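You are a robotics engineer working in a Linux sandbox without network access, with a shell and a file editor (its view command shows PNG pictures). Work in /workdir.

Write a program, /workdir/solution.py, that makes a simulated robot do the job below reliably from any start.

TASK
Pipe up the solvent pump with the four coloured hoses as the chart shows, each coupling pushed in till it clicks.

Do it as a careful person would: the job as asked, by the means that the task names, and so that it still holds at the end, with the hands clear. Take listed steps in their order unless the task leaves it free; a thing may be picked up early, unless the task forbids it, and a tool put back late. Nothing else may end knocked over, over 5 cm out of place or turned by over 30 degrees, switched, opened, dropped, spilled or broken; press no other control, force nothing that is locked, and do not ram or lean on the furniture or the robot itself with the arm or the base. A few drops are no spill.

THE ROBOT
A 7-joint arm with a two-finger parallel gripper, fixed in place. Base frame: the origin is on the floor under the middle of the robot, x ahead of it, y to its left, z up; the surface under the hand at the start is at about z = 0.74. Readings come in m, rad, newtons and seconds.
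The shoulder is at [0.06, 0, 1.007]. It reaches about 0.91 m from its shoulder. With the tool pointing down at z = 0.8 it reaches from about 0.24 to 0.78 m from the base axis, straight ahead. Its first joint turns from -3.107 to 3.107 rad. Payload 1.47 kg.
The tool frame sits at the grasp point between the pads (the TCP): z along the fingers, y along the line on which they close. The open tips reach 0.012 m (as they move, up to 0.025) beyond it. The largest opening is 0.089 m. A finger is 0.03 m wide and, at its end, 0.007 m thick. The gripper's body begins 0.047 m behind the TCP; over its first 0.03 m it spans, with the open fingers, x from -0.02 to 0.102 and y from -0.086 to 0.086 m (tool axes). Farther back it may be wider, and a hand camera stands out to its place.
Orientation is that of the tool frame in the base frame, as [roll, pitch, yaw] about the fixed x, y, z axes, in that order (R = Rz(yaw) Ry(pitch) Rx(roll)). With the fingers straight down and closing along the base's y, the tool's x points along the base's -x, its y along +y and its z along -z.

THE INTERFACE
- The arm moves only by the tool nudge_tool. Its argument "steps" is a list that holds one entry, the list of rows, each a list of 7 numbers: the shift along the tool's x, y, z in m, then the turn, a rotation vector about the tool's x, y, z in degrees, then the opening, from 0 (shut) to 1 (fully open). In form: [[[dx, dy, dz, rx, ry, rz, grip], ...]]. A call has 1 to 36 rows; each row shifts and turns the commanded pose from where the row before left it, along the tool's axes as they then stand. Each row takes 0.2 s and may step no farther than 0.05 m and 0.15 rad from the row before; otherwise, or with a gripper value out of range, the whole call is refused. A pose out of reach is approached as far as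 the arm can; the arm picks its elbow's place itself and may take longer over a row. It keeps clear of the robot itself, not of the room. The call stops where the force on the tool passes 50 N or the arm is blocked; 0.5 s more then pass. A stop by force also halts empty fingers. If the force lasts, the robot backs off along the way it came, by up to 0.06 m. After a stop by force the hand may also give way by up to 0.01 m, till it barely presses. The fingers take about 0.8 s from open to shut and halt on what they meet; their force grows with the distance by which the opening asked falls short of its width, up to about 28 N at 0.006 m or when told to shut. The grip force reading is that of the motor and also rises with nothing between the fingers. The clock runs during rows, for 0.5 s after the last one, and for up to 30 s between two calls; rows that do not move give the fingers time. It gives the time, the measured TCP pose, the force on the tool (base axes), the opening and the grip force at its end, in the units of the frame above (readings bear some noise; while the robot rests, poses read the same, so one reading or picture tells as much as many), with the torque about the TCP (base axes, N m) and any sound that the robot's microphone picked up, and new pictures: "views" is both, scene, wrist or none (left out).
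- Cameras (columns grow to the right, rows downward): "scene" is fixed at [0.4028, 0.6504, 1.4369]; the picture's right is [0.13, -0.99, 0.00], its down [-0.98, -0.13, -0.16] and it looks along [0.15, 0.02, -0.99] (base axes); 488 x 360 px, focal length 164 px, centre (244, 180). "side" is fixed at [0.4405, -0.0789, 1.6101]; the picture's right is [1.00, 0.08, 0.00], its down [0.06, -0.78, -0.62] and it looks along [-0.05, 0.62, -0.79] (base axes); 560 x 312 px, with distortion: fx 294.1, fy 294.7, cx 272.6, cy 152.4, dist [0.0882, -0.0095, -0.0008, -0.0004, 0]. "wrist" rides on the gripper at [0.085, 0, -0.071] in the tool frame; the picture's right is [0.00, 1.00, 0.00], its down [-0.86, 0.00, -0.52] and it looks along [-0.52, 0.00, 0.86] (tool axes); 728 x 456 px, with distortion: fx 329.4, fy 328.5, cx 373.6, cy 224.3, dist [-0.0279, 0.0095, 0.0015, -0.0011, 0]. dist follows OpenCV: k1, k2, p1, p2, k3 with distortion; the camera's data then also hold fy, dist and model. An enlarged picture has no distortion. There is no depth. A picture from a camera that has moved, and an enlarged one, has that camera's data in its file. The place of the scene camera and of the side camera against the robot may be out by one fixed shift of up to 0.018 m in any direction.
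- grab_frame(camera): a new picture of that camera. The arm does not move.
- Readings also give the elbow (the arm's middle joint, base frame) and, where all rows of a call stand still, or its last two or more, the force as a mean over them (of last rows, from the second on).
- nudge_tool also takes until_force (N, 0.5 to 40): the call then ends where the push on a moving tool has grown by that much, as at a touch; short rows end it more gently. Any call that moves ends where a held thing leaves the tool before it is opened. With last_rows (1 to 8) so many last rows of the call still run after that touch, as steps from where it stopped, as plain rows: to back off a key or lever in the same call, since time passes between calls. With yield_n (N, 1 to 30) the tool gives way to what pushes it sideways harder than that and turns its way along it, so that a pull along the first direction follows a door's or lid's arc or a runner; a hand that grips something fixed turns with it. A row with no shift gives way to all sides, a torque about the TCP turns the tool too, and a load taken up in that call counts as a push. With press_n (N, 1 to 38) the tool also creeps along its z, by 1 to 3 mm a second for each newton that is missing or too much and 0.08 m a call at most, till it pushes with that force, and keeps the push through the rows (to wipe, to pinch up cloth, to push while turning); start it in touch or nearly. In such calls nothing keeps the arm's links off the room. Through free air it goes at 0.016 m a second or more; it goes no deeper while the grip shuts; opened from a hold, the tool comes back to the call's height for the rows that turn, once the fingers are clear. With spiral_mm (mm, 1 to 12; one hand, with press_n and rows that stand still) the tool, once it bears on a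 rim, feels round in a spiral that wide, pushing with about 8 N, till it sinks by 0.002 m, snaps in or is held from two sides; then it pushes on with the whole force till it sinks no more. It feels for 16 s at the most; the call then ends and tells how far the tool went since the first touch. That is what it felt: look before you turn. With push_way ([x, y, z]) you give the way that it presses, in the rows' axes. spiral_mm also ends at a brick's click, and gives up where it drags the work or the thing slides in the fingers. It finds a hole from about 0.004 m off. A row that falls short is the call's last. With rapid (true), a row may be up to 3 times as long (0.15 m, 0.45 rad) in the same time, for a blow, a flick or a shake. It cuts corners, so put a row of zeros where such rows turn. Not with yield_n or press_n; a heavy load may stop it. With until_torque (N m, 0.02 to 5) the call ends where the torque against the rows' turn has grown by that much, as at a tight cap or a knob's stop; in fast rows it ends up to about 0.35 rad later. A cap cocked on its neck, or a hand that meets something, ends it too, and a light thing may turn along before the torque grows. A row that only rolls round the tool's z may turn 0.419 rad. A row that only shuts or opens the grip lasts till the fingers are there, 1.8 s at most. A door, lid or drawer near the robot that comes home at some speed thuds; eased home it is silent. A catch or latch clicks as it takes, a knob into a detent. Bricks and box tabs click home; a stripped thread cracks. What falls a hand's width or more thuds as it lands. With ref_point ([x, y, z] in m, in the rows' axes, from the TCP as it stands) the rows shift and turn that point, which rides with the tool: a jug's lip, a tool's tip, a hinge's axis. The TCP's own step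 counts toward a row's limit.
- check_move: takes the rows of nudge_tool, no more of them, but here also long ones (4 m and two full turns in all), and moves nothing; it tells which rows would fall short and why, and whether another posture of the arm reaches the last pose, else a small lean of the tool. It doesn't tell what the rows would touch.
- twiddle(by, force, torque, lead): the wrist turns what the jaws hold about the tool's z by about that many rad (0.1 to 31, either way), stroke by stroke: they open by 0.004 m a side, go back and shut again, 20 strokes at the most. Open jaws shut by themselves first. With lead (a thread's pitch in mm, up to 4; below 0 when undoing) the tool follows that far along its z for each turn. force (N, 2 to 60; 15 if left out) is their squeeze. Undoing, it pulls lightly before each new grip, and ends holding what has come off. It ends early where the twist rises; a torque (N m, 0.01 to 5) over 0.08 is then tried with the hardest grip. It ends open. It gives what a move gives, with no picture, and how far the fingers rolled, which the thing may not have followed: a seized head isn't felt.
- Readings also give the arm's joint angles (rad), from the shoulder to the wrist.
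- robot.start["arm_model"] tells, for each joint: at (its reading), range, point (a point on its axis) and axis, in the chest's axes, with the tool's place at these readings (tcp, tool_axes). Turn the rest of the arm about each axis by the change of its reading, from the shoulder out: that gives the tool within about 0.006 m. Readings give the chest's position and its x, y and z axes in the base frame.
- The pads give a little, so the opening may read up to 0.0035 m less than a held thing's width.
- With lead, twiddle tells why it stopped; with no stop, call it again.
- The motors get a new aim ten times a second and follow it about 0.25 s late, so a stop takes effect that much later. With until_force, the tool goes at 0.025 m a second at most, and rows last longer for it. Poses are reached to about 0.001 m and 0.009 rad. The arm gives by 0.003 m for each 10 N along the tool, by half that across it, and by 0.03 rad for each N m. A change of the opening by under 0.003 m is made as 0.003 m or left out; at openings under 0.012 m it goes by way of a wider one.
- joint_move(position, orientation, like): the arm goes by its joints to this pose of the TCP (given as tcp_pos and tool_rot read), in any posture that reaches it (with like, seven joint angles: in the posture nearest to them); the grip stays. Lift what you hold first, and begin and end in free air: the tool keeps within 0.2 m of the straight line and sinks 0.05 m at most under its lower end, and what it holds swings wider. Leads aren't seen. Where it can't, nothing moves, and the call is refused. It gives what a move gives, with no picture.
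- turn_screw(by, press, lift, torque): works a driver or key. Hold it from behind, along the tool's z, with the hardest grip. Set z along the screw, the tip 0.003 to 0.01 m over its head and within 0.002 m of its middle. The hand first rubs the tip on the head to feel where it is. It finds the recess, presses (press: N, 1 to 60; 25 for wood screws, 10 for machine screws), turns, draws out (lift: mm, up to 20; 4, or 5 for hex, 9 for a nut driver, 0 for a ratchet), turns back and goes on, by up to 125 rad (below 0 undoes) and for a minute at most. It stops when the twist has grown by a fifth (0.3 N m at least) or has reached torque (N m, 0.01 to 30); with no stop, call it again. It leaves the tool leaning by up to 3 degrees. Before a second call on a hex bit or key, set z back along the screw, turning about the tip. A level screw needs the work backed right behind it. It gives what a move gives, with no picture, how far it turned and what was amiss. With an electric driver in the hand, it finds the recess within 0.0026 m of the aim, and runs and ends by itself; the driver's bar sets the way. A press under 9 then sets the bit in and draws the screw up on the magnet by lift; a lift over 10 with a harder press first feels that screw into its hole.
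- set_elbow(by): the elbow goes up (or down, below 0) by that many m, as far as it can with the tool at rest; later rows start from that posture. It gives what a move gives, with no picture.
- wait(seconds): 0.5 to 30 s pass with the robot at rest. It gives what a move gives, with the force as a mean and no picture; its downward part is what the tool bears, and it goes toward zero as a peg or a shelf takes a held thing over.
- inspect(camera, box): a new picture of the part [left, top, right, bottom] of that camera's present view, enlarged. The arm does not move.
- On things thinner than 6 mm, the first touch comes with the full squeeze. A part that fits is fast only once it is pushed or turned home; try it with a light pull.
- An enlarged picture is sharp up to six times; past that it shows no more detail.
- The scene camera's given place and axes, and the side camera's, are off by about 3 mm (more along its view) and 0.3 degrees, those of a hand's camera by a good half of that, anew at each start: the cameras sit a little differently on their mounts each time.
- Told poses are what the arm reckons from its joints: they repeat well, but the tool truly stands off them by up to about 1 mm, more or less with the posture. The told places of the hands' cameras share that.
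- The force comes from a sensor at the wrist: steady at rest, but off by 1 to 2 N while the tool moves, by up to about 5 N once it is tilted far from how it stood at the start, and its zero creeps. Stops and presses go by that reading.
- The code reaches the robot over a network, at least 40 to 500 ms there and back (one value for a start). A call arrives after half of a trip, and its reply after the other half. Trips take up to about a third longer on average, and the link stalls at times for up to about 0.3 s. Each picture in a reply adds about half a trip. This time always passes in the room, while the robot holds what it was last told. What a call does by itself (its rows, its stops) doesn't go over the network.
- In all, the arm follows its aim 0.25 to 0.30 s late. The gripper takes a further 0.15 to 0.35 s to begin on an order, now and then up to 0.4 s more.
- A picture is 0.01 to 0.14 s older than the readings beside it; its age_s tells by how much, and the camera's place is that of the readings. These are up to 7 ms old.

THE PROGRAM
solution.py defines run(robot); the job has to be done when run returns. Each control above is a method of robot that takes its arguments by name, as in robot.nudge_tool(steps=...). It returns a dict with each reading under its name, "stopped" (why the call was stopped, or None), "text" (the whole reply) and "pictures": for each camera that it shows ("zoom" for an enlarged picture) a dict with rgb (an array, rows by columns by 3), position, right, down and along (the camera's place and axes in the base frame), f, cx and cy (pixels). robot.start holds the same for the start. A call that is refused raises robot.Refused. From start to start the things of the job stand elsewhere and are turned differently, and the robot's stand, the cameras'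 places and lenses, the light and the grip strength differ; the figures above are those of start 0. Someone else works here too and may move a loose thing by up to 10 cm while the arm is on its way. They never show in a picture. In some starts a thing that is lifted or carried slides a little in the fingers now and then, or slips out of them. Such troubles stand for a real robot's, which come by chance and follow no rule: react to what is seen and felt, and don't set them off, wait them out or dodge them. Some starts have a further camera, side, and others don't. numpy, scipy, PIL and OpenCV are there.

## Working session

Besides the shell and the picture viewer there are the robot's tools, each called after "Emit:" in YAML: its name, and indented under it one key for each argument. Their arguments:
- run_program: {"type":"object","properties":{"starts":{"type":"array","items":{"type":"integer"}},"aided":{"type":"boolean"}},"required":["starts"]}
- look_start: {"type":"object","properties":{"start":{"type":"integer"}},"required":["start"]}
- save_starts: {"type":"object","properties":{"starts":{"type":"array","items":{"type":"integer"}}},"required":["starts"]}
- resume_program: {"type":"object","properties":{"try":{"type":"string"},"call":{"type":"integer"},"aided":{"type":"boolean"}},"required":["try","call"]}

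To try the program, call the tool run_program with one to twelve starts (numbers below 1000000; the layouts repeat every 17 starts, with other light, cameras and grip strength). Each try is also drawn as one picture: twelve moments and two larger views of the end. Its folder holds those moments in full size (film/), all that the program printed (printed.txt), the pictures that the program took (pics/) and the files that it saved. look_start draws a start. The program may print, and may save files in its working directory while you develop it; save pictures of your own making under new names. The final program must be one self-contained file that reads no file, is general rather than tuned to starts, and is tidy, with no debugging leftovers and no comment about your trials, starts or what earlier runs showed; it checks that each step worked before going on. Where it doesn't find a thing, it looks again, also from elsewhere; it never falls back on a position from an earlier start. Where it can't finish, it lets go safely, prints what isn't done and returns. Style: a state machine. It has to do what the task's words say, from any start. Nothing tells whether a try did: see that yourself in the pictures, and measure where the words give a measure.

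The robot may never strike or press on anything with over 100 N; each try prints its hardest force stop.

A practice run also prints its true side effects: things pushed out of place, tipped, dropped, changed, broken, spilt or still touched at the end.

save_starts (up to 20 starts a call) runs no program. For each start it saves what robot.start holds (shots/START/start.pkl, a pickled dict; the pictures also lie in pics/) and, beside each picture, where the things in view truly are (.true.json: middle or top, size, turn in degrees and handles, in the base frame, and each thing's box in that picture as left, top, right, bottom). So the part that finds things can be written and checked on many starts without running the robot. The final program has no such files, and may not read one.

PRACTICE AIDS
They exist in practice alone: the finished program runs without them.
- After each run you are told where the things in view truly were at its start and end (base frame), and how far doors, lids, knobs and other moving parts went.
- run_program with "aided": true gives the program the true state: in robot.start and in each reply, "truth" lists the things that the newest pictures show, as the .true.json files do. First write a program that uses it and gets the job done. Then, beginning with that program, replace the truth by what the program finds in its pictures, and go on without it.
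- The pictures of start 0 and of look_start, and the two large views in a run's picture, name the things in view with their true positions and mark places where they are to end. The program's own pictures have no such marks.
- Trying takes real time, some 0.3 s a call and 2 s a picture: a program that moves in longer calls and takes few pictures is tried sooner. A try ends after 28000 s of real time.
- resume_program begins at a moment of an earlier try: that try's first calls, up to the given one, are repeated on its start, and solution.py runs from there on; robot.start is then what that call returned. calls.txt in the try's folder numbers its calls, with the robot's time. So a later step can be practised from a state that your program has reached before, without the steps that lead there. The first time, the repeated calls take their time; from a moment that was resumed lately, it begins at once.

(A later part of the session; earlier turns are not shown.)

View /workdir/v/a.png

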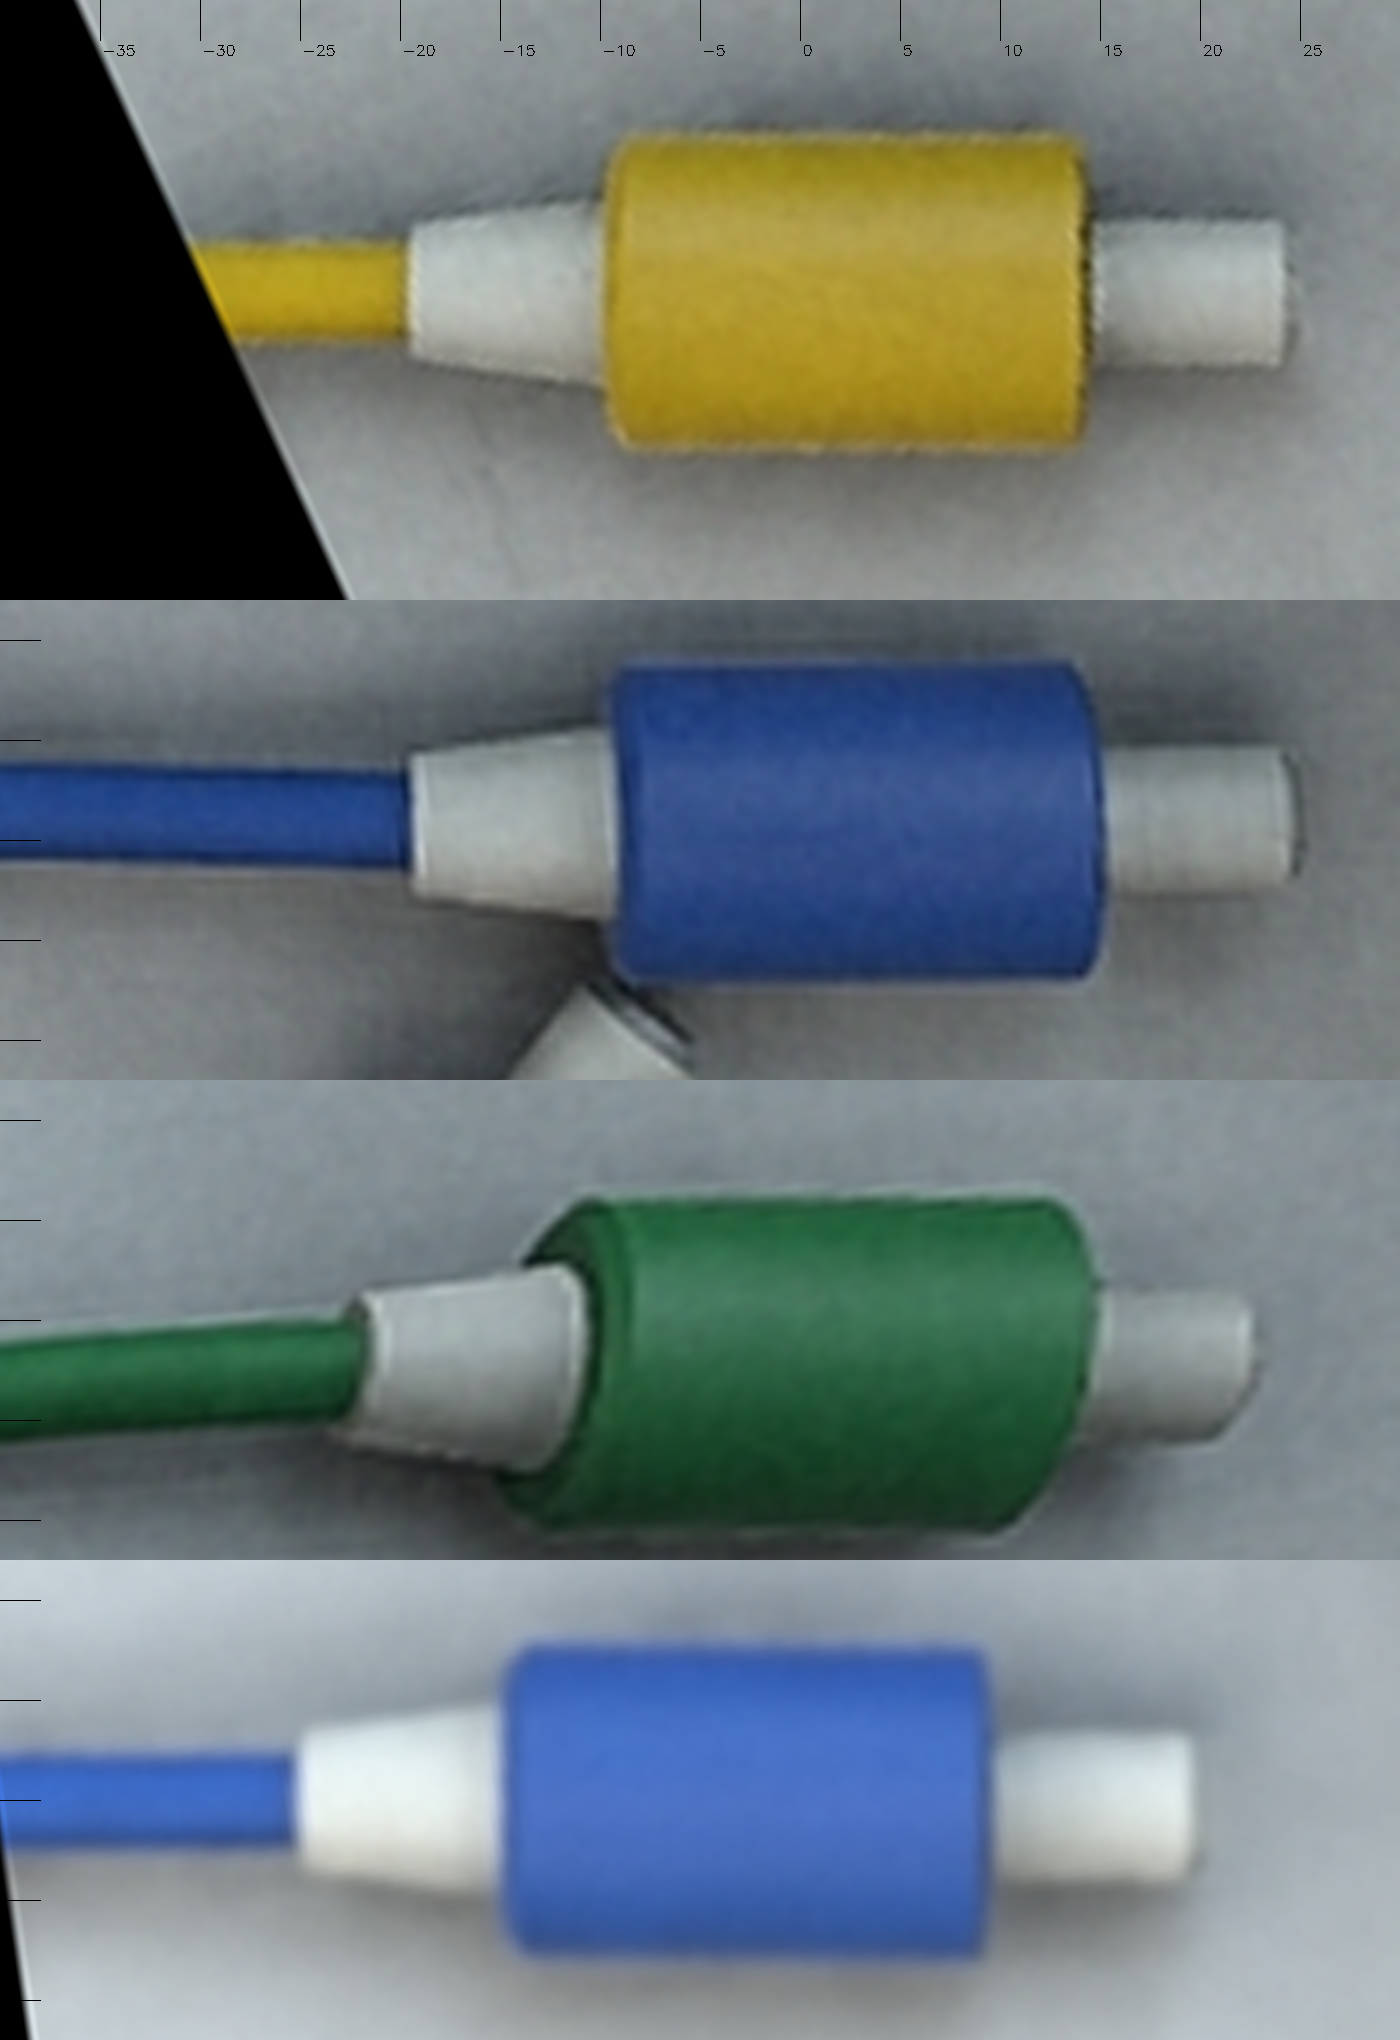

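```bash
cd /workdir && ls && cat parts/p0_head.py && cat parts/p3_arm.py && cat ringdev.py && cat tools.py && cat mont.py
```

```text
base.py
kin_t.py
mont.py
parts
pics
ringdev.py
runs
shots
solution.py
start0
t1.py
t2.py
tools.py
v
"""Pipe up the solvent pump with four coloured hoses, as its chart shows.

The wrist camera finds the row of ports and the loose couplings. Each coupling is
taken by its sleeve, measured in the fingers, set into its port, pushed until it
snaps and tried with a light pull. A state machine (class Job) runs these steps.

Lengths are in metres, angles in radians, forces in newtons.
"""
import cv2
import numpy as np
from scipy.optimize import least_squares
from scipy.spatial.transform import Rotation

UP = np.array([0.0, 0.0, 1.0])


def heading_vector(heading, pitch=0.0):
    """Unit vector with that compass heading, rising by pitch."""
    return np.array([np.cos(heading) * np.cos(pitch), np.sin(heading) * np.cos(pitch), np.sin(pitch)])


def wrap(angle):
    return (angle + np.pi) % (2 * np.pi) - np.pi


def turn(vector):
    return Rotation.from_rotvec(vector).as_matrix()


def turn_between(start, end):
    """Rotation vector, in base axes, that takes one orientation to another."""
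    return Rotation.from_matrix(end @ start.T).as_rotvec()


def hand(heading, tilt=0.0):
    """Tool axes with the fingers down and the camera trailing; tilt swings the fingertips ahead."""
    return turn(heading * UP) @ turn([0.0, -tilt, 0.0]) @ np.diag([-1.0, 1.0, -1.0])


# ---------------------------------------------------------------------------- the arm

FULL_OPENING = 0.0887


class Kinematics:
    """The arm's chain, for choosing a posture that keeps every joint off its limits."""

    def __init__(self, start):
        model = start["arm_model"]
        chest, axes = np.array(start["chest position"]), np.array(start["chest axes"])
        self.zero = np.array(model["at"])
        self.low, self.high = np.array(model["range"]).T
        self.points = chest + np.array(model["point"]) @ axes
        self.axes = np.array(model["axis"]) @ axes
        self.axes /= np.linalg.norm(self.axes, axis=1, keepdims=True)
        self.tcp = chest + np.array(model["tcp"]) @ axes
        self.tool = Rotation.from_matrix((np.array(model["tool_axes"]) @ axes).T).as_matrix()

    def forward(self, joints):
        """The tool's position and axes, and the Jacobian."""
        turns = Rotation.from_rotvec(self.axes * (joints - self.zero)[:, None]).as_matrix()
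        rot, shift, points, axes = np.eye(3), np.zeros(3), [], []
        for point, axis, own in zip(self.points, self.axes, turns):
            points.append(rot @ point + shift)
            axes.append(rot @ axis)
            rot = rot @ own
            shift = points[-1] - rot @ point
        position, axes = rot @ self.tcp + shift, np.array(axes)
        return position, rot @ self.tool, np.vstack([np.cross(axes, position - np.array(points)).T, axes.T])

    def solve(self, joints, position, rot, rounds=30):
        """Joint angles near the given ones that reach the pose, limits aside; None if out of reach."""
        joints = joints.copy()
        for _ in range(rounds):
            at, axes, jacobian = self.forward(joints)
            error = np.r_[position - at, turn_between(axes, rot)]
            if np.abs(error).max() < 5e-4:
                return joints
            step = jacobian.T @ np.linalg.solve(jacobian @ jacobian.T + 1e-4 * np.eye(6), error)
            joints += step * min(1.0, 0.4 / np.abs(step).max())
        return None

    def margin(self, joints, poses):
        """The least distance from a joint limit while the tool goes through the poses."""
        least = np.minimum(joints - self.low, self.high - joints).min()
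        for (p0, r0), (p1, r1) in zip(poses, poses[1:]):
            swing = turn_between(r0, r1)
            count = int(max(np.linalg.norm(p1 - p0) / 0.08, np.linalg.norm(swing) / 0.5)) + 1
            for share in np.arange(1, count + 1) / count:
                joints = self.solve(joints, p0 + share * (p1 - p0), turn(share * swing) @ r0, 12)
                if joints is None:
                    return -np.inf
                least = min(least, np.minimum(joints - self.low, self.high - joints).min())
        return least

    def postures(self, position, rot):
        """Postures that reach the pose, from the elbow upright to the elbow swung out."""
        bearing = np.arctan2(position[1], position[0] - self.points[0][0])
        for lean, swing in [(0.2, 0.0), (0.4, 0.7), (0.7, 1.0), (1.0, 1.2), (1.3, 1.3)]:
            for side in (1, -1) if swing else (1,):
                seed = np.array([bearing + side * swing, lean, -side * swing * 1.4, 2.0, side * lean * swing, 0.9, 0.0])
                seed[6] = wrap(np.dot(turn_between(self.forward(seed)[1], rot), rot[:, 2]))
                joints = self.solve(seed, position, rot)
                if joints is not None:
                    joints[6] = wrap(joints[6])
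                    yield joints

    def best_posture(self, poses, present=None):
        """(margin, joints) for going through the poses; the present posture is kept if it has room."""
        best = (-np.inf, None)
        if present is not None:
            best = (self.margin(present, poses), present)
        for joints in self.postures(*poses[0]):
            if best[0] > 0.2:
                break
            margin = self.margin(joints, poses)
            if margin > best[0]:
                best = (margin, joints)
        return best


class Arm:
    """Moves the tool to poses in the base frame and keeps the latest readings."""

    def __init__(self, robot):
        self.robot = robot
        self.chain = Kinematics(robot.start)
        self.heard = ""
        self.take(robot.start)
        self.aim, self.aim_rot = self.position, self.rot
        self.grip = min(1.0, self.opening / FULL_OPENING)

    def take(self, reply):
        self.reply = reply
        self.position = np.array(reply["tcp_pos"], float)
        self.rot = Rotation.from_euler("xyz", reply["tool_rot"]).as_matrix()
        self.force = np.array(reply.get("mean force", reply["wrist_force"]), float)
        self.opening = float(reply["opening"])
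        self.joints = np.array(reply["joint angles"], float)
        self.heard += str(reply.get("heard") or "")

    def move(self, *poses, opening=None, step=0.04, rest=0, loaded=False, **options):
        """Go in straight lines through the poses (position, axes). True if the last one was reached.

        With loaded, the tool is expected to give way, and its aim is not reset to where it stands.
        """
        if opening is not None:
            self.grip = float(np.clip(opening / FULL_OPENING, 0.0, 1.0))
        rows, position, rot = [], self.aim, self.aim_rot
        for goal, goal_rot in poses:
            swing = turn_between(rot, goal_rot)
            count = int(max(np.linalg.norm(goal - position) / step, np.linalg.norm(swing) / 0.13)) + 1
            for _ in range(count):
                rows.append([*(rot.T @ (goal - position) / count), *np.degrees(rot.T @ swing / count), self.grip])
                rot = turn(swing / count) @ rot
            position, rot = np.array(goal, float), goal_rot
        rows += [[0.0] * 6 + [self.grip]] * rest
        for first in range(0, len(rows), 36):
            self.take(self.robot.nudge_tool(steps=[np.array(rows[first:first + 36]).tolist()], **options))
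            if self.reply["stopped"]:
                break
        self.aim, self.aim_rot = position, rot
        astray = (np.linalg.norm(self.position - position) > 0.003
                  or np.linalg.norm(turn_between(self.rot, rot)) > 0.025)
        if self.reply["stopped"] or (astray and not loaded):
            self.aim, self.aim_rot = self.position, self.rot
            return False
        return True

    def set_opening(self, opening, loaded=False):
        self.move(opening=opening, rest=3, loaded=loaded)

    def change_posture(self, joints):
        """Go by the joints to that posture, in steps short enough for the tool's way to be known."""
        start = self.joints
        count = int(np.abs(joints - start)[:6].max() / 1.2) + 1
        for share in np.arange(1, count + 1) / count:
            like = start + share * (joints - start)
            position, rot, _ = self.chain.forward(like)
            try:
                self.take(self.robot.joint_move(position=position.tolist(), like=like.tolist(),
                                                orientation=Rotation.from_matrix(rot).as_euler("xyz").tolist()))
            except self.robot.Refused:
                return False
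            self.aim, self.aim_rot = self.position, self.rot
            if self.reply["stopped"]:
                return False
        return True

from tools import *
PORTS=0.2235-np.array([0,0.084,0.136,0.2075,0.2595,0.315,0.367,0.447])
ZP=0.770
def rings(p):
    g=cv2.GaussianBlur(p['rgb'].mean(2).astype(np.float32),(0,0),0.6)
    g=cv2.resize(g,None,fx=2,fy=2,interpolation=cv2.INTER_CUBIC)
    out=[]
    for t in np.geomspace(30,230,22):
        cs,h=cv2.findContours((g>t).astype(np.uint8),cv2.RETR_CCOMP,cv2.CHAIN_APPROX_NONE)
        for i,c in enumerate(cs):
            if h[0,i,3]>=0 or h[0,i,2]<0 or not 30<len(c)<900: continue
            k=h[0,i,2]; holes=[]
            while k>=0: holes.append(cs[k]); k=h[0,k,0]
            hole=max(holes,key=cv2.contourArea)
            A=cv2.contourArea(c); a=cv2.contourArea(hole)
            (u,v),(w1,w2),ang=cv2.fitEllipse(c)
            if not (0.93<A/(np.pi*w1*w2/4+1e-9)<1.05 and 0.015<a/A<0.33): continue
            if np.hypot(*(hole.reshape(-1,2).mean(0)-(u,v)))>0.12*max(w1,w2): continue
            uv=np.array([u,v])/2-0.25
            if rays(p,uv)[0,2]>-0.1: continue
            X=onz(p,uv,ZP)[0]
            depth=(X-p['position'])@p['along']
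            size=max(w1,w2)/2*depth/p['f']
            if 0.016<size<0.036: out.append(X[:2])
    pts=[]
    for X in out:
        for q in pts:
            if np.linalg.norm(q[0]-X)<0.008: q.append(X);break
        else: pts.append([X])
    return np.array([np.median(q,0) for q in pts]).reshape(-1,2)
def fitrow(P):
    best=[]
    for i in range(len(P)):
        for j in range(len(P)):
            d=P[i]-P[j]; L=np.linalg.norm(d)
            if i==j: continue
            l=d/L; n=np.array([l[1],-l[0]])
            if n@P[i]<0.2: continue
            for a in range(8):
                for b in range(a+1,8):
                    if abs(PORTS[a]-PORTS[b]-L)>0.004+0.01*L: continue
                    o=(P[i]+P[j])/2-l*(PORTS[a]+PORTS[b])/2
                    D=np.linalg.norm(P[:,None]-(o+PORTS[:,None]*l)[None],axis=2).min(0)
                    best.append((np.clip(1-(D/0.006)**2,0,1).sum(),o,np.arctan2(n[1],n[0]),D))
    best.sort(key=lambda b:-b[0])
    if not best: return None
    sec=[b[0] for b in best if np.linalg.norm(b[1]-best[0][1])>0.02]
    return best[0],max(sec,default=0)
if __name__=='__main__':
  for s0 in range(17):
    for s in (s0,s0+17):
        p=load(f'shots/{s}/pics/000_wrist.png')
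        P=rings(p); r=fitrow(P)
        if r is None: print(s,len(P));continue
        b,sec=r
        print(s,len(P),round(b[0],1),round(sec,1),b[1].round(3),np.degrees(b[2]).round(1),(b[3]*1000).round(1).clip(0,99))
import json,cv2,numpy as np,pickle,glob
def load(path):
    d=json.load(open(path.replace('.png','.json')))
    for k in ('position','right','down','along','dist'):
        if k in d: d[k]=np.array(d[k],float)
    d['rgb']=cv2.imread(path)[:,:,::-1].copy()
    return d
def K(p): return np.array([[p['f'],0,p['cx']],[0,p.get('fy',p['f']),p['cy']],[0,0,1.]])
def Rm(p): return np.array([p['right'],p['down'],p['along']])
def rays(p,uv):
    uv=np.array(uv,float).reshape(-1,1,2)
    n=cv2.undistortPoints(uv,K(p),p.get('dist',np.zeros(5))).reshape(-1,2)
    d=np.c_[n,np.ones(len(n))]@Rm(p)
    return d/np.linalg.norm(d,axis=1,keepdims=True)
def proj(p,X):
    X=(np.array(X,float).reshape(-1,3)-p['position'])@Rm(p).T
    return cv2.projectPoints(X,np.zeros(3),np.zeros(3),K(p),p.get('dist',np.zeros(5)))[0].reshape(-1,2)
def tri(obs):
    A=np.zeros((3,3));b=np.zeros(3)
    for p,uv in obs:
        d=rays(p,uv)[0]; M=np.eye(3)-np.outer(d,d); A+=M; b+=M@p['position']
    X=np.linalg.solve(A,b)
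    return X,[np.round(proj(p,X)[0]-uv,1).tolist() for p,uv in obs]
def onz(p,uv,z):
    d=rays(p,uv); return p['position']+d*((z-p['position'][2])/d[:,2:3])
def ortho(p,o,ex,ey,w,h,res):
    u,v=np.meshgrid(np.arange(w)*res,np.arange(h)*res)
    X=np.array(o)+u[...,None]*np.array(ex)+v[...,None]*np.array(ey)
    m=proj(p,X.reshape(-1,3)).reshape(h,w,2).astype(np.float32)
    return cv2.remap(p['rgb'],m[...,0],m[...,1],cv2.INTER_CUBIC)
import cv2,numpy as np,sys
def mont(ims,cols,out,scale=1,labels=None):
    h=max(i.shape[0] for i in ims); w=max(i.shape[1] for i in ims)
    rows=(len(ims)+cols-1)//cols
    M=np.zeros((rows*h,cols*w,3),np.uint8)
    for k,i in enumerate(ims):
        i=i.copy()
        if labels: cv2.putText(i,str(labels[k]),(5,20),0,0.7,(255,0,255),2)
        M[k//cols*h:k//cols*h+i.shape[0],k%cols*w:k%cols*w+i.shape[1]]=i
    if scale!=1: M=cv2.resize(M,None,fx=scale,fy=scale,interpolation=cv2.INTER_AREA if scale<1 else cv2.INTER_CUBIC)
    cv2.imwrite(out,M)
if __name__=='__main__':
    out=sys.argv[1]; cols=int(sys.argv[2]); sc=float(sys.argv[3])
    mont([cv2.imread(f) for f in sys.argv[4:]],cols,out,sc,[f[-22:] for f in sys.argv[4:]])
```

```bash
cd /workdir && cat solution.py && ls runs runs/009_start9 runs/009_start9/pics shots/1 shots/1/pics && cat shots/1/pics/*wrist*.true.json | head -150; nproc; free -g
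```

```text
"""Pipe up the solvent pump with four coloured hoses, as its chart shows.

The wrist camera finds the row of ports and the loose couplings. Each coupling is
taken by its sleeve, measured in the fingers, set into its port, pushed until it
snaps and tried with a light pull. A state machine (class Job) runs these steps.

Lengths are in metres, angles in radians, forces in newtons.
"""
import cv2
import numpy as np
from scipy.optimize import least_squares
from scipy.spatial.transform import Rotation

UP = np.array([0.0, 0.0, 1.0])


def heading_vector(heading, pitch=0.0):
    """Unit vector with that compass heading, rising by pitch."""
    return np.array([np.cos(heading) * np.cos(pitch), np.sin(heading) * np.cos(pitch), np.sin(pitch)])


def wrap(angle):
    return (angle + np.pi) % (2 * np.pi) - np.pi


def turn(vector):
    return Rotation.from_rotvec(vector).as_matrix()


def turn_between(start, end):
    """Rotation vector, in base axes, that takes one orientation to another."""
    return Rotation.from_matrix(end @ start.T).as_rotvec()


def hand(heading, tilt=0.0):
    """Tool axes with the fingers down and the camera trailing; tilt swings the fingertips ahead."""
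    return turn(heading * UP) @ turn([0.0, -tilt, 0.0]) @ np.diag([-1.0, 1.0, -1.0])


# ---------------------------------------------------------------------------- the arm

FULL_OPENING = 0.0887


class Kinematics:
    """The arm's chain, for choosing a posture that keeps every joint off its limits."""

    def __init__(self, start):
        model = start["arm_model"]
        chest, axes = np.array(start["chest position"]), np.array(start["chest axes"])
        self.zero = np.array(model["at"])
        self.low, self.high = np.array(model["range"]).T
        self.points = chest + np.array(model["point"]) @ axes
        self.axes = np.array(model["axis"]) @ axes
        self.axes /= np.linalg.norm(self.axes, axis=1, keepdims=True)
        self.tcp = chest + np.array(model["tcp"]) @ axes
        self.tool = Rotation.from_matrix((np.array(model["tool_axes"]) @ axes).T).as_matrix()

    def forward(self, joints):
        """The tool's position and axes, and the Jacobian."""
        turns = Rotation.from_rotvec(self.axes * (joints - self.zero)[:, None]).as_matrix()
        rot, shift, points, axes = np.eye(3), np.zeros(3), [], []
        for point, axis, own in zip(self.points, self.axes, turns):
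            points.append(rot @ point + shift)
            axes.append(rot @ axis)
            rot = rot @ own
            shift = points[-1] - rot @ point
        position, axes = rot @ self.tcp + shift, np.array(axes)
        return position, rot @ self.tool, np.vstack([np.cross(axes, position - np.array(points)).T, axes.T])

    def solve(self, joints, position, rot, rounds=30):
        """Joint angles near the given ones that reach the pose, limits aside; None if out of reach."""
        joints = joints.copy()
        for _ in range(rounds):
            at, axes, jacobian = self.forward(joints)
            error = np.r_[position - at, turn_between(axes, rot)]
            if np.abs(error).max() < 5e-4:
                return joints
            step = jacobian.T @ np.linalg.solve(jacobian @ jacobian.T + 1e-4 * np.eye(6), error)
            joints += step * min(1.0, 0.4 / np.abs(step).max())
        return None

    def margin(self, joints, poses):
        """The least distance from a joint limit while the tool goes through the poses."""
        least = np.minimum(joints - self.low, self.high - joints).min()
        for (p0, r0), (p1, r1) in zip(poses, poses[1:]):
            swing = turn_between(r0, r1)
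            count = int(max(np.linalg.norm(p1 - p0) / 0.08, np.linalg.norm(swing) / 0.5)) + 1
            for share in np.arange(1, count + 1) / count:
                joints = self.solve(joints, p0 + share * (p1 - p0), turn(share * swing) @ r0, 12)
                if joints is None:
                    return -np.inf
                least = min(least, np.minimum(joints - self.low, self.high - joints).min())
        return least

    def postures(self, position, rot):
        """Postures that reach the pose, from the elbow upright to the elbow swung out."""
        bearing = np.arctan2(position[1], position[0] - self.points[0][0])
        for lean, swing in [(0.2, 0.0), (0.4, 0.7), (0.7, 1.0), (1.0, 1.2), (1.3, 1.3)]:
            for side in (1, -1) if swing else (1,):
                seed = np.array([bearing + side * swing, lean, -side * swing * 1.4, 2.0, side * lean * swing, 0.9, 0.0])
                seed[6] = wrap(np.dot(turn_between(self.forward(seed)[1], rot), rot[:, 2]))
                joints = self.solve(seed, position, rot)
                if joints is not None:
                    joints[6] = wrap(joints[6])
                    yield joints

    def best_posture(self, poses, present=None):
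        """(margin, joints) for going through the poses; the present posture is kept if it has room."""
        best = (-np.inf, None)
        if present is not None:
            best = (self.margin(present, poses), present)
        for joints in self.postures(*poses[0]):
            if best[0] > 0.2:
                break
            margin = self.margin(joints, poses)
            if margin > best[0]:
                best = (margin, joints)
        return best


class Arm:
    """Moves the tool to poses in the base frame and keeps the latest readings."""

    def __init__(self, robot):
        self.robot = robot
        self.chain = Kinematics(robot.start)
        self.heard = ""
        self.take(robot.start)
        self.aim, self.aim_rot = self.position, self.rot
        self.grip = min(1.0, self.opening / FULL_OPENING)

    def take(self, reply):
        self.reply = reply
        self.position = np.array(reply["tcp_pos"], float)
        self.rot = Rotation.from_euler("xyz", reply["tool_rot"]).as_matrix()
        self.force = np.array(reply.get("mean force", reply["wrist_force"]), float)
        self.opening = float(reply["opening"])
        self.joints = np.array(reply["joint angles"], float)
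        self.heard += str(reply.get("heard") or "")

    def move(self, *poses, opening=None, step=0.04, rest=0, loaded=False, **options):
        """Go in straight lines through the poses (position, axes). True if the last one was reached.

        With loaded, the tool is expected to give way, and its aim is not reset to where it stands.
        """
        if opening is not None:
            self.grip = float(np.clip(opening / FULL_OPENING, 0.0, 1.0))
        rows, position, rot = [], self.aim, self.aim_rot
        for goal, goal_rot in poses:
            swing = turn_between(rot, goal_rot)
            count = int(max(np.linalg.norm(goal - position) / step, np.linalg.norm(swing) / 0.13)) + 1
            for _ in range(count):
                rows.append([*(rot.T @ (goal - position) / count), *np.degrees(rot.T @ swing / count), self.grip])
                rot = turn(swing / count) @ rot
            position, rot = np.array(goal, float), goal_rot
        rows += [[0.0] * 6 + [self.grip]] * rest
        for first in range(0, len(rows), 36):
            self.take(self.robot.nudge_tool(steps=[np.array(rows[first:first + 36]).tolist()], **options))
            if self.reply["stopped"]:
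                break
        self.aim, self.aim_rot = position, rot
        astray = (np.linalg.norm(self.position - position) > 0.003
                  or np.linalg.norm(turn_between(self.rot, rot)) > 0.025)
        if self.reply["stopped"] or (astray and not loaded):
            self.aim, self.aim_rot = self.position, self.rot
            return False
        return True

    def set_opening(self, opening, loaded=False):
        self.move(opening=opening, rest=3, loaded=loaded)

    def change_posture(self, joints):
        """Go by the joints to that posture, in steps short enough for the tool's way to be known."""
        start = self.joints
        count = int(np.abs(joints - start)[:6].max() / 1.2) + 1
        for share in np.arange(1, count + 1) / count:
            like = start + share * (joints - start)
            position, rot, _ = self.chain.forward(like)
            try:
                self.take(self.robot.joint_move(position=position.tolist(), like=like.tolist(),
                                                orientation=Rotation.from_matrix(rot).as_euler("xyz").tolist()))
            except self.robot.Refused:
                return False
            self.aim, self.aim_rot = self.position, self.rot
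            if self.reply["stopped"]:
                return False
        return True

def K(p): return np.array([[p['f'],0,p['cx']],[0,p.get('fy',p['f']),p['cy']],[0,0,1.]])
def Rm(p): return np.array([p['right'],p['down'],p['along']])
def rays(p,uv):
    uv=np.array(uv,float).reshape(-1,1,2)
    n=cv2.undistortPoints(uv,K(p),p.get('dist',np.zeros(5))).reshape(-1,2)
    d=np.c_[n,np.ones(len(n))]@Rm(p)
    return d/np.linalg.norm(d,axis=1,keepdims=True)
def proj(p,X):
    X=(np.array(X,float).reshape(-1,3)-p['position'])@Rm(p).T
    return cv2.projectPoints(X,np.zeros(3),np.zeros(3),K(p),p.get('dist',np.zeros(5)))[0].reshape(-1,2)
def tri(obs):
    A=np.zeros((3,3));b=np.zeros(3)
    for p,uv in obs:
        d=rays(p,uv)[0]; M=np.eye(3)-np.outer(d,d); A+=M; b+=M@p['position']
    X=np.linalg.solve(A,b)
    return X,[np.round(proj(p,X)[0]-uv,1).tolist() for p,uv in obs]
def onz(p,uv,z):
    d=rays(p,uv); return p['position']+d*((z-p['position'][2])/d[:,2:3])
PORTS=0.2235-np.array([0,0.084,0.136,0.2075,0.2595,0.315,0.367,0.447])
ZP=0.770
def rings(p):
    g=cv2.GaussianBlur(p['rgb'].mean(2).astype(np.float32),(0,0),0.6)
    g=cv2.resize(g,None,fx=2,fy=2,interpolation=cv2.INTER_CUBIC)
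    out=[]
    for t in np.geomspace(30,230,22):
        cs,h=cv2.findContours((g>t).astype(np.uint8),cv2.RETR_CCOMP,cv2.CHAIN_APPROX_NONE)
        for i,c in enumerate(cs):
            if h[0,i,3]>=0 or h[0,i,2]<0 or not 30<len(c)<900: continue
            k=h[0,i,2]; holes=[]
            while k>=0: holes.append(cs[k]); k=h[0,k,0]
            hole=max(holes,key=cv2.contourArea)
            A=cv2.contourArea(c); a=cv2.contourArea(hole)
            (u,v),(w1,w2),ang=cv2.fitEllipse(c)
            if not (0.93<A/(np.pi*w1*w2/4+1e-9)<1.05 and 0.015<a/A<0.33): continue
            if np.hypot(*(hole.reshape(-1,2).mean(0)-(u,v)))>0.12*max(w1,w2): continue
            uv=np.array([u,v])/2-0.25
            if rays(p,uv)[0,2]>-0.1: continue
            X=onz(p,uv,ZP)[0]
            depth=(X-p['position'])@p['along']
            size=max(w1,w2)/2*depth/p['f']
            if 0.016<size<0.036: out.append(X[:2])
    pts=[]
    for X in out:
        for q in pts:
            if np.linalg.norm(q[0]-X)<0.008: q.append(X);break
        else: pts.append([X])
    return np.array([np.median(q,0) for q in pts]).reshape(-1,2)
def fitrow(P):
    best=[]
    for i in range(len(P)):
        for j in range(len(P)):
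            d=P[i]-P[j]; L=np.linalg.norm(d)
            if i==j: continue
            l=d/L; n=np.array([l[1],-l[0]])
            if n@P[i]<0.2: continue
            for a in range(8):
                for b in range(a+1,8):
                    if abs(PORTS[a]-PORTS[b]-L)>0.004+0.01*L: continue
                    o=(P[i]+P[j])/2-l*(PORTS[a]+PORTS[b])/2
                    D=np.linalg.norm(P[:,None]-(o+PORTS[:,None]*l)[None],axis=2).min(0)
                    best.append((np.clip(1-(D/0.006)**2,0,1).sum(),o,np.arctan2(n[1],n[0]),D))
    best.sort(key=lambda b:-b[0])
    if not best: return None
    sec=[b[0] for b in best if np.linalg.norm(b[1]-best[0][1])>0.02]
    return best[0],max(sec,default=0)
import pickle
def run(robot):
    a=Arm(robot)
    (sc,o,yaw,D),_=fitrow(rings(robot.start['pictures']['wrist']))
    n=heading_vector(yaw); l=heading_vector(yaw+np.pi/2); O=np.r_[o,0]
    log=[]
    def go(dn,dl,z,h=0,t=0):
        p=O+dn*n+dl*l+z*UP; R=hand(yaw+h,t)
        m=a.chain.margin(a.joints,[(a.position,a.rot),(p,R)])
        if m<0.05:
            ph=O-0.14*n+dl*l*0.7+max(z,0.98)*UP
            a.move((a.aim*[1,1,0]+UP*ph[2],a.aim_rot))
            m,q=a.chain.best_posture([(ph,hand(yaw+h)),(p,R)])
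            ok=a.change_posture(q); print('posture',m,q.round(2),a.joints,ok,a.position,ph)
        ok=a.move((p,R),views='wrist'); print(dn,dl,z,ok,a.joints,a.reply['time'])
        log.append((a.reply['pictures']['wrist'],a.reply.get('truth'),a.position,a.rot))
    go(-0.12,0.15,1.0)
    robot.inspect(camera='wrist',box=[180,250,580,400])
    go(-0.12,0.0,1.0,0,0.8)
    go(-0.12,-0.15,1.0)
    go(0.0,-0.15,0.98,0,-0.3)
    robot.inspect(camera='wrist',box=[200,100,520,300])
    go(-0.02,0.18,0.98,0,-0.2)
    robot.inspect(camera='wrist',box=[200,100,520,300])
    go(-0.08,0.2,0.85)
    go(-0.08,0.0,0.85)
    go(-0.08,-0.2,0.85)
    pickle.dump((O,yaw,log),open('log.pkl','wb'))
runs:
002_start1
003_start1
004_start1
005_start1
006_start1
008_start6
009_start10
009_start15
009_start2
009_start3
009_start6
009_start9

runs/009_start9:
calls.txt
film
film.png
log.pkl
pics
printed.txt
solution.py

runs/009_start9/pics:
000_scene.json
000_scene.png
000_side.json
000_side.png
000_wrist.json
000_wrist.png
004_wrist.json
004_wrist.png
005_zoom.json
005_zoom.png
010_wrist.json
010_wrist.png
012_wrist.json
012_wrist.png
013_wrist.json
013_wrist.png
014_zoom.json
014_zoom.png
015_wrist.json
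015_wrist.png
017_zoom.json
017_zoom.png
018_wrist.json
018_wrist.png
019_wrist.json
019_wrist.png
020_wrist.json
020_wrist.png

shots/1:
pics
start.pkl

shots/1/pics:
000_scene.json
000_scene.png
000_scene.true.json
000_side.json
000_side.png
000_side.true.json
000_wrist.json
000_wrist.png
000_wrist.true.json
{"time_s": 0.0, "things": [{"name": "green hose", "centre": [0.278, 0.372, 0.743], "corners": [[0.317, 0.45, 0.747], [0.235, 0.396, 0.742], [0.259, 0.322, 0.742], [0.364, 0.356, 0.747]], "top_z": 0.747, "box": [585, -8, 707, 99]}, {"name": "green coupling", "centre": [0.336, 0.459, 0.747], "size": [0.015, 0.015, 0.045], "yaw": -64.0, "tilt": 90, "foot_top_z": [0.74, 0.755], "box": [692, 49, 714, 93]}, {"name": "green coupling", "centre": [0.382, 0.366, 0.747], "size": [0.015, 0.015, 0.045], "yaw": -64.0, "tilt": 90, "foot_top_z": [0.74, 0.755], "box": [592, 95, 612, 134]}, {"name": "red hose", "centre": [0.356, 0.202, 0.749], "corners": [[0.346, 0.256, 0.752], [0.308, 0.179, 0.747], [0.398, 0.12, 0.749], [0.443, 0.228, 0.75]], "top_z": 0.752, "box": [385, 32, 518, 166]}, {"name": "red coupling", "centre": [0.462, 0.22, 0.748], "size": [0.015, 0.015, 0.045], "yaw": -111.0, "tilt": 85, "foot_top_z": [0.739, 0.758], "box": [455, 163, 477, 196]}, {"name": "red coupling", "centre": [0.416, 0.11, 0.748], "size": [0.015, 0.015, 0.045], "yaw": -119.0, "tilt": 86, "foot_top_z": [0.739, 0.757], "box": [366, 126, 390, 161]}, {"name": "blue hose", "centre": [0.35, 0.184, 0.743], "corners": [[0.394, 0.254, 0.747], [0.302, 0.215, 0.743], [0.322, 0.139, 0.742], [0.439, 0.157, 0.747]], "top_z": 0.747, "box": [398, 26, 505, 161]}, {"name": "blue coupling", "centre": [0.413, 0.26, 0.747], "size": [0.015, 0.015, 0.045], "yaw": -74.0, "tilt": 90, "foot_top_z": [0.74, 0.755], "box": [497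, 122, 513, 160]}, {"name": "blue coupling", "centre": [0.458, 0.162, 0.747], "size": [0.015, 0.015, 0.045], "yaw": -76.0, "tilt": 90, "foot_top_z": [0.74, 0.755], "box": [411, 159, 427, 194]}, {"name": "yellow hose", "centre": [0.333, -0.004, 0.743], "corners": [[0.313, 0.045, 0.743], [0.288, -0.03, 0.743], [0.39, -0.07, 0.747], [0.412, 0.032, 0.747]], "top_z": 0.747, "box": [218, 2, 323, 140]}, {"name": "yellow coupling", "centre": [0.432, 0.028, 0.747], "size": [0.015, 0.015, 0.045], "yaw": -102.0, "tilt": 90, "foot_top_z": [0.74, 0.755], "box": [301, 138, 317, 175]}, {"name": "yellow coupling", "centre": [0.41, -0.074, 0.747], "size": [0.015, 0.015, 0.045], "yaw": -102.0, "tilt": 90, "foot_top_z": [0.74, 0.755], "box": [213, 120, 228, 158]}]}2
               total        used        free      shared  buff/cache   available
Mem:               3           0           3           0           0           3
Swap:              0           0           0
```

```bash
cd /workdir && python3 mont.py v/a.png 3 0.75 shots/{0,1,2,3,4,5,6,7,8}/pics/000_wrist.png && python3 mont.py v/b.png 3 0.75 shots/{9,10,11,12,13,14,15,16}/pics/000_wrist.png && python3 mont.py v/c.png 3 0.75 runs/009_start9/pics/0{04,10,12,13,15,17,18,19,20}_*.png
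```

```text
(no output)
```

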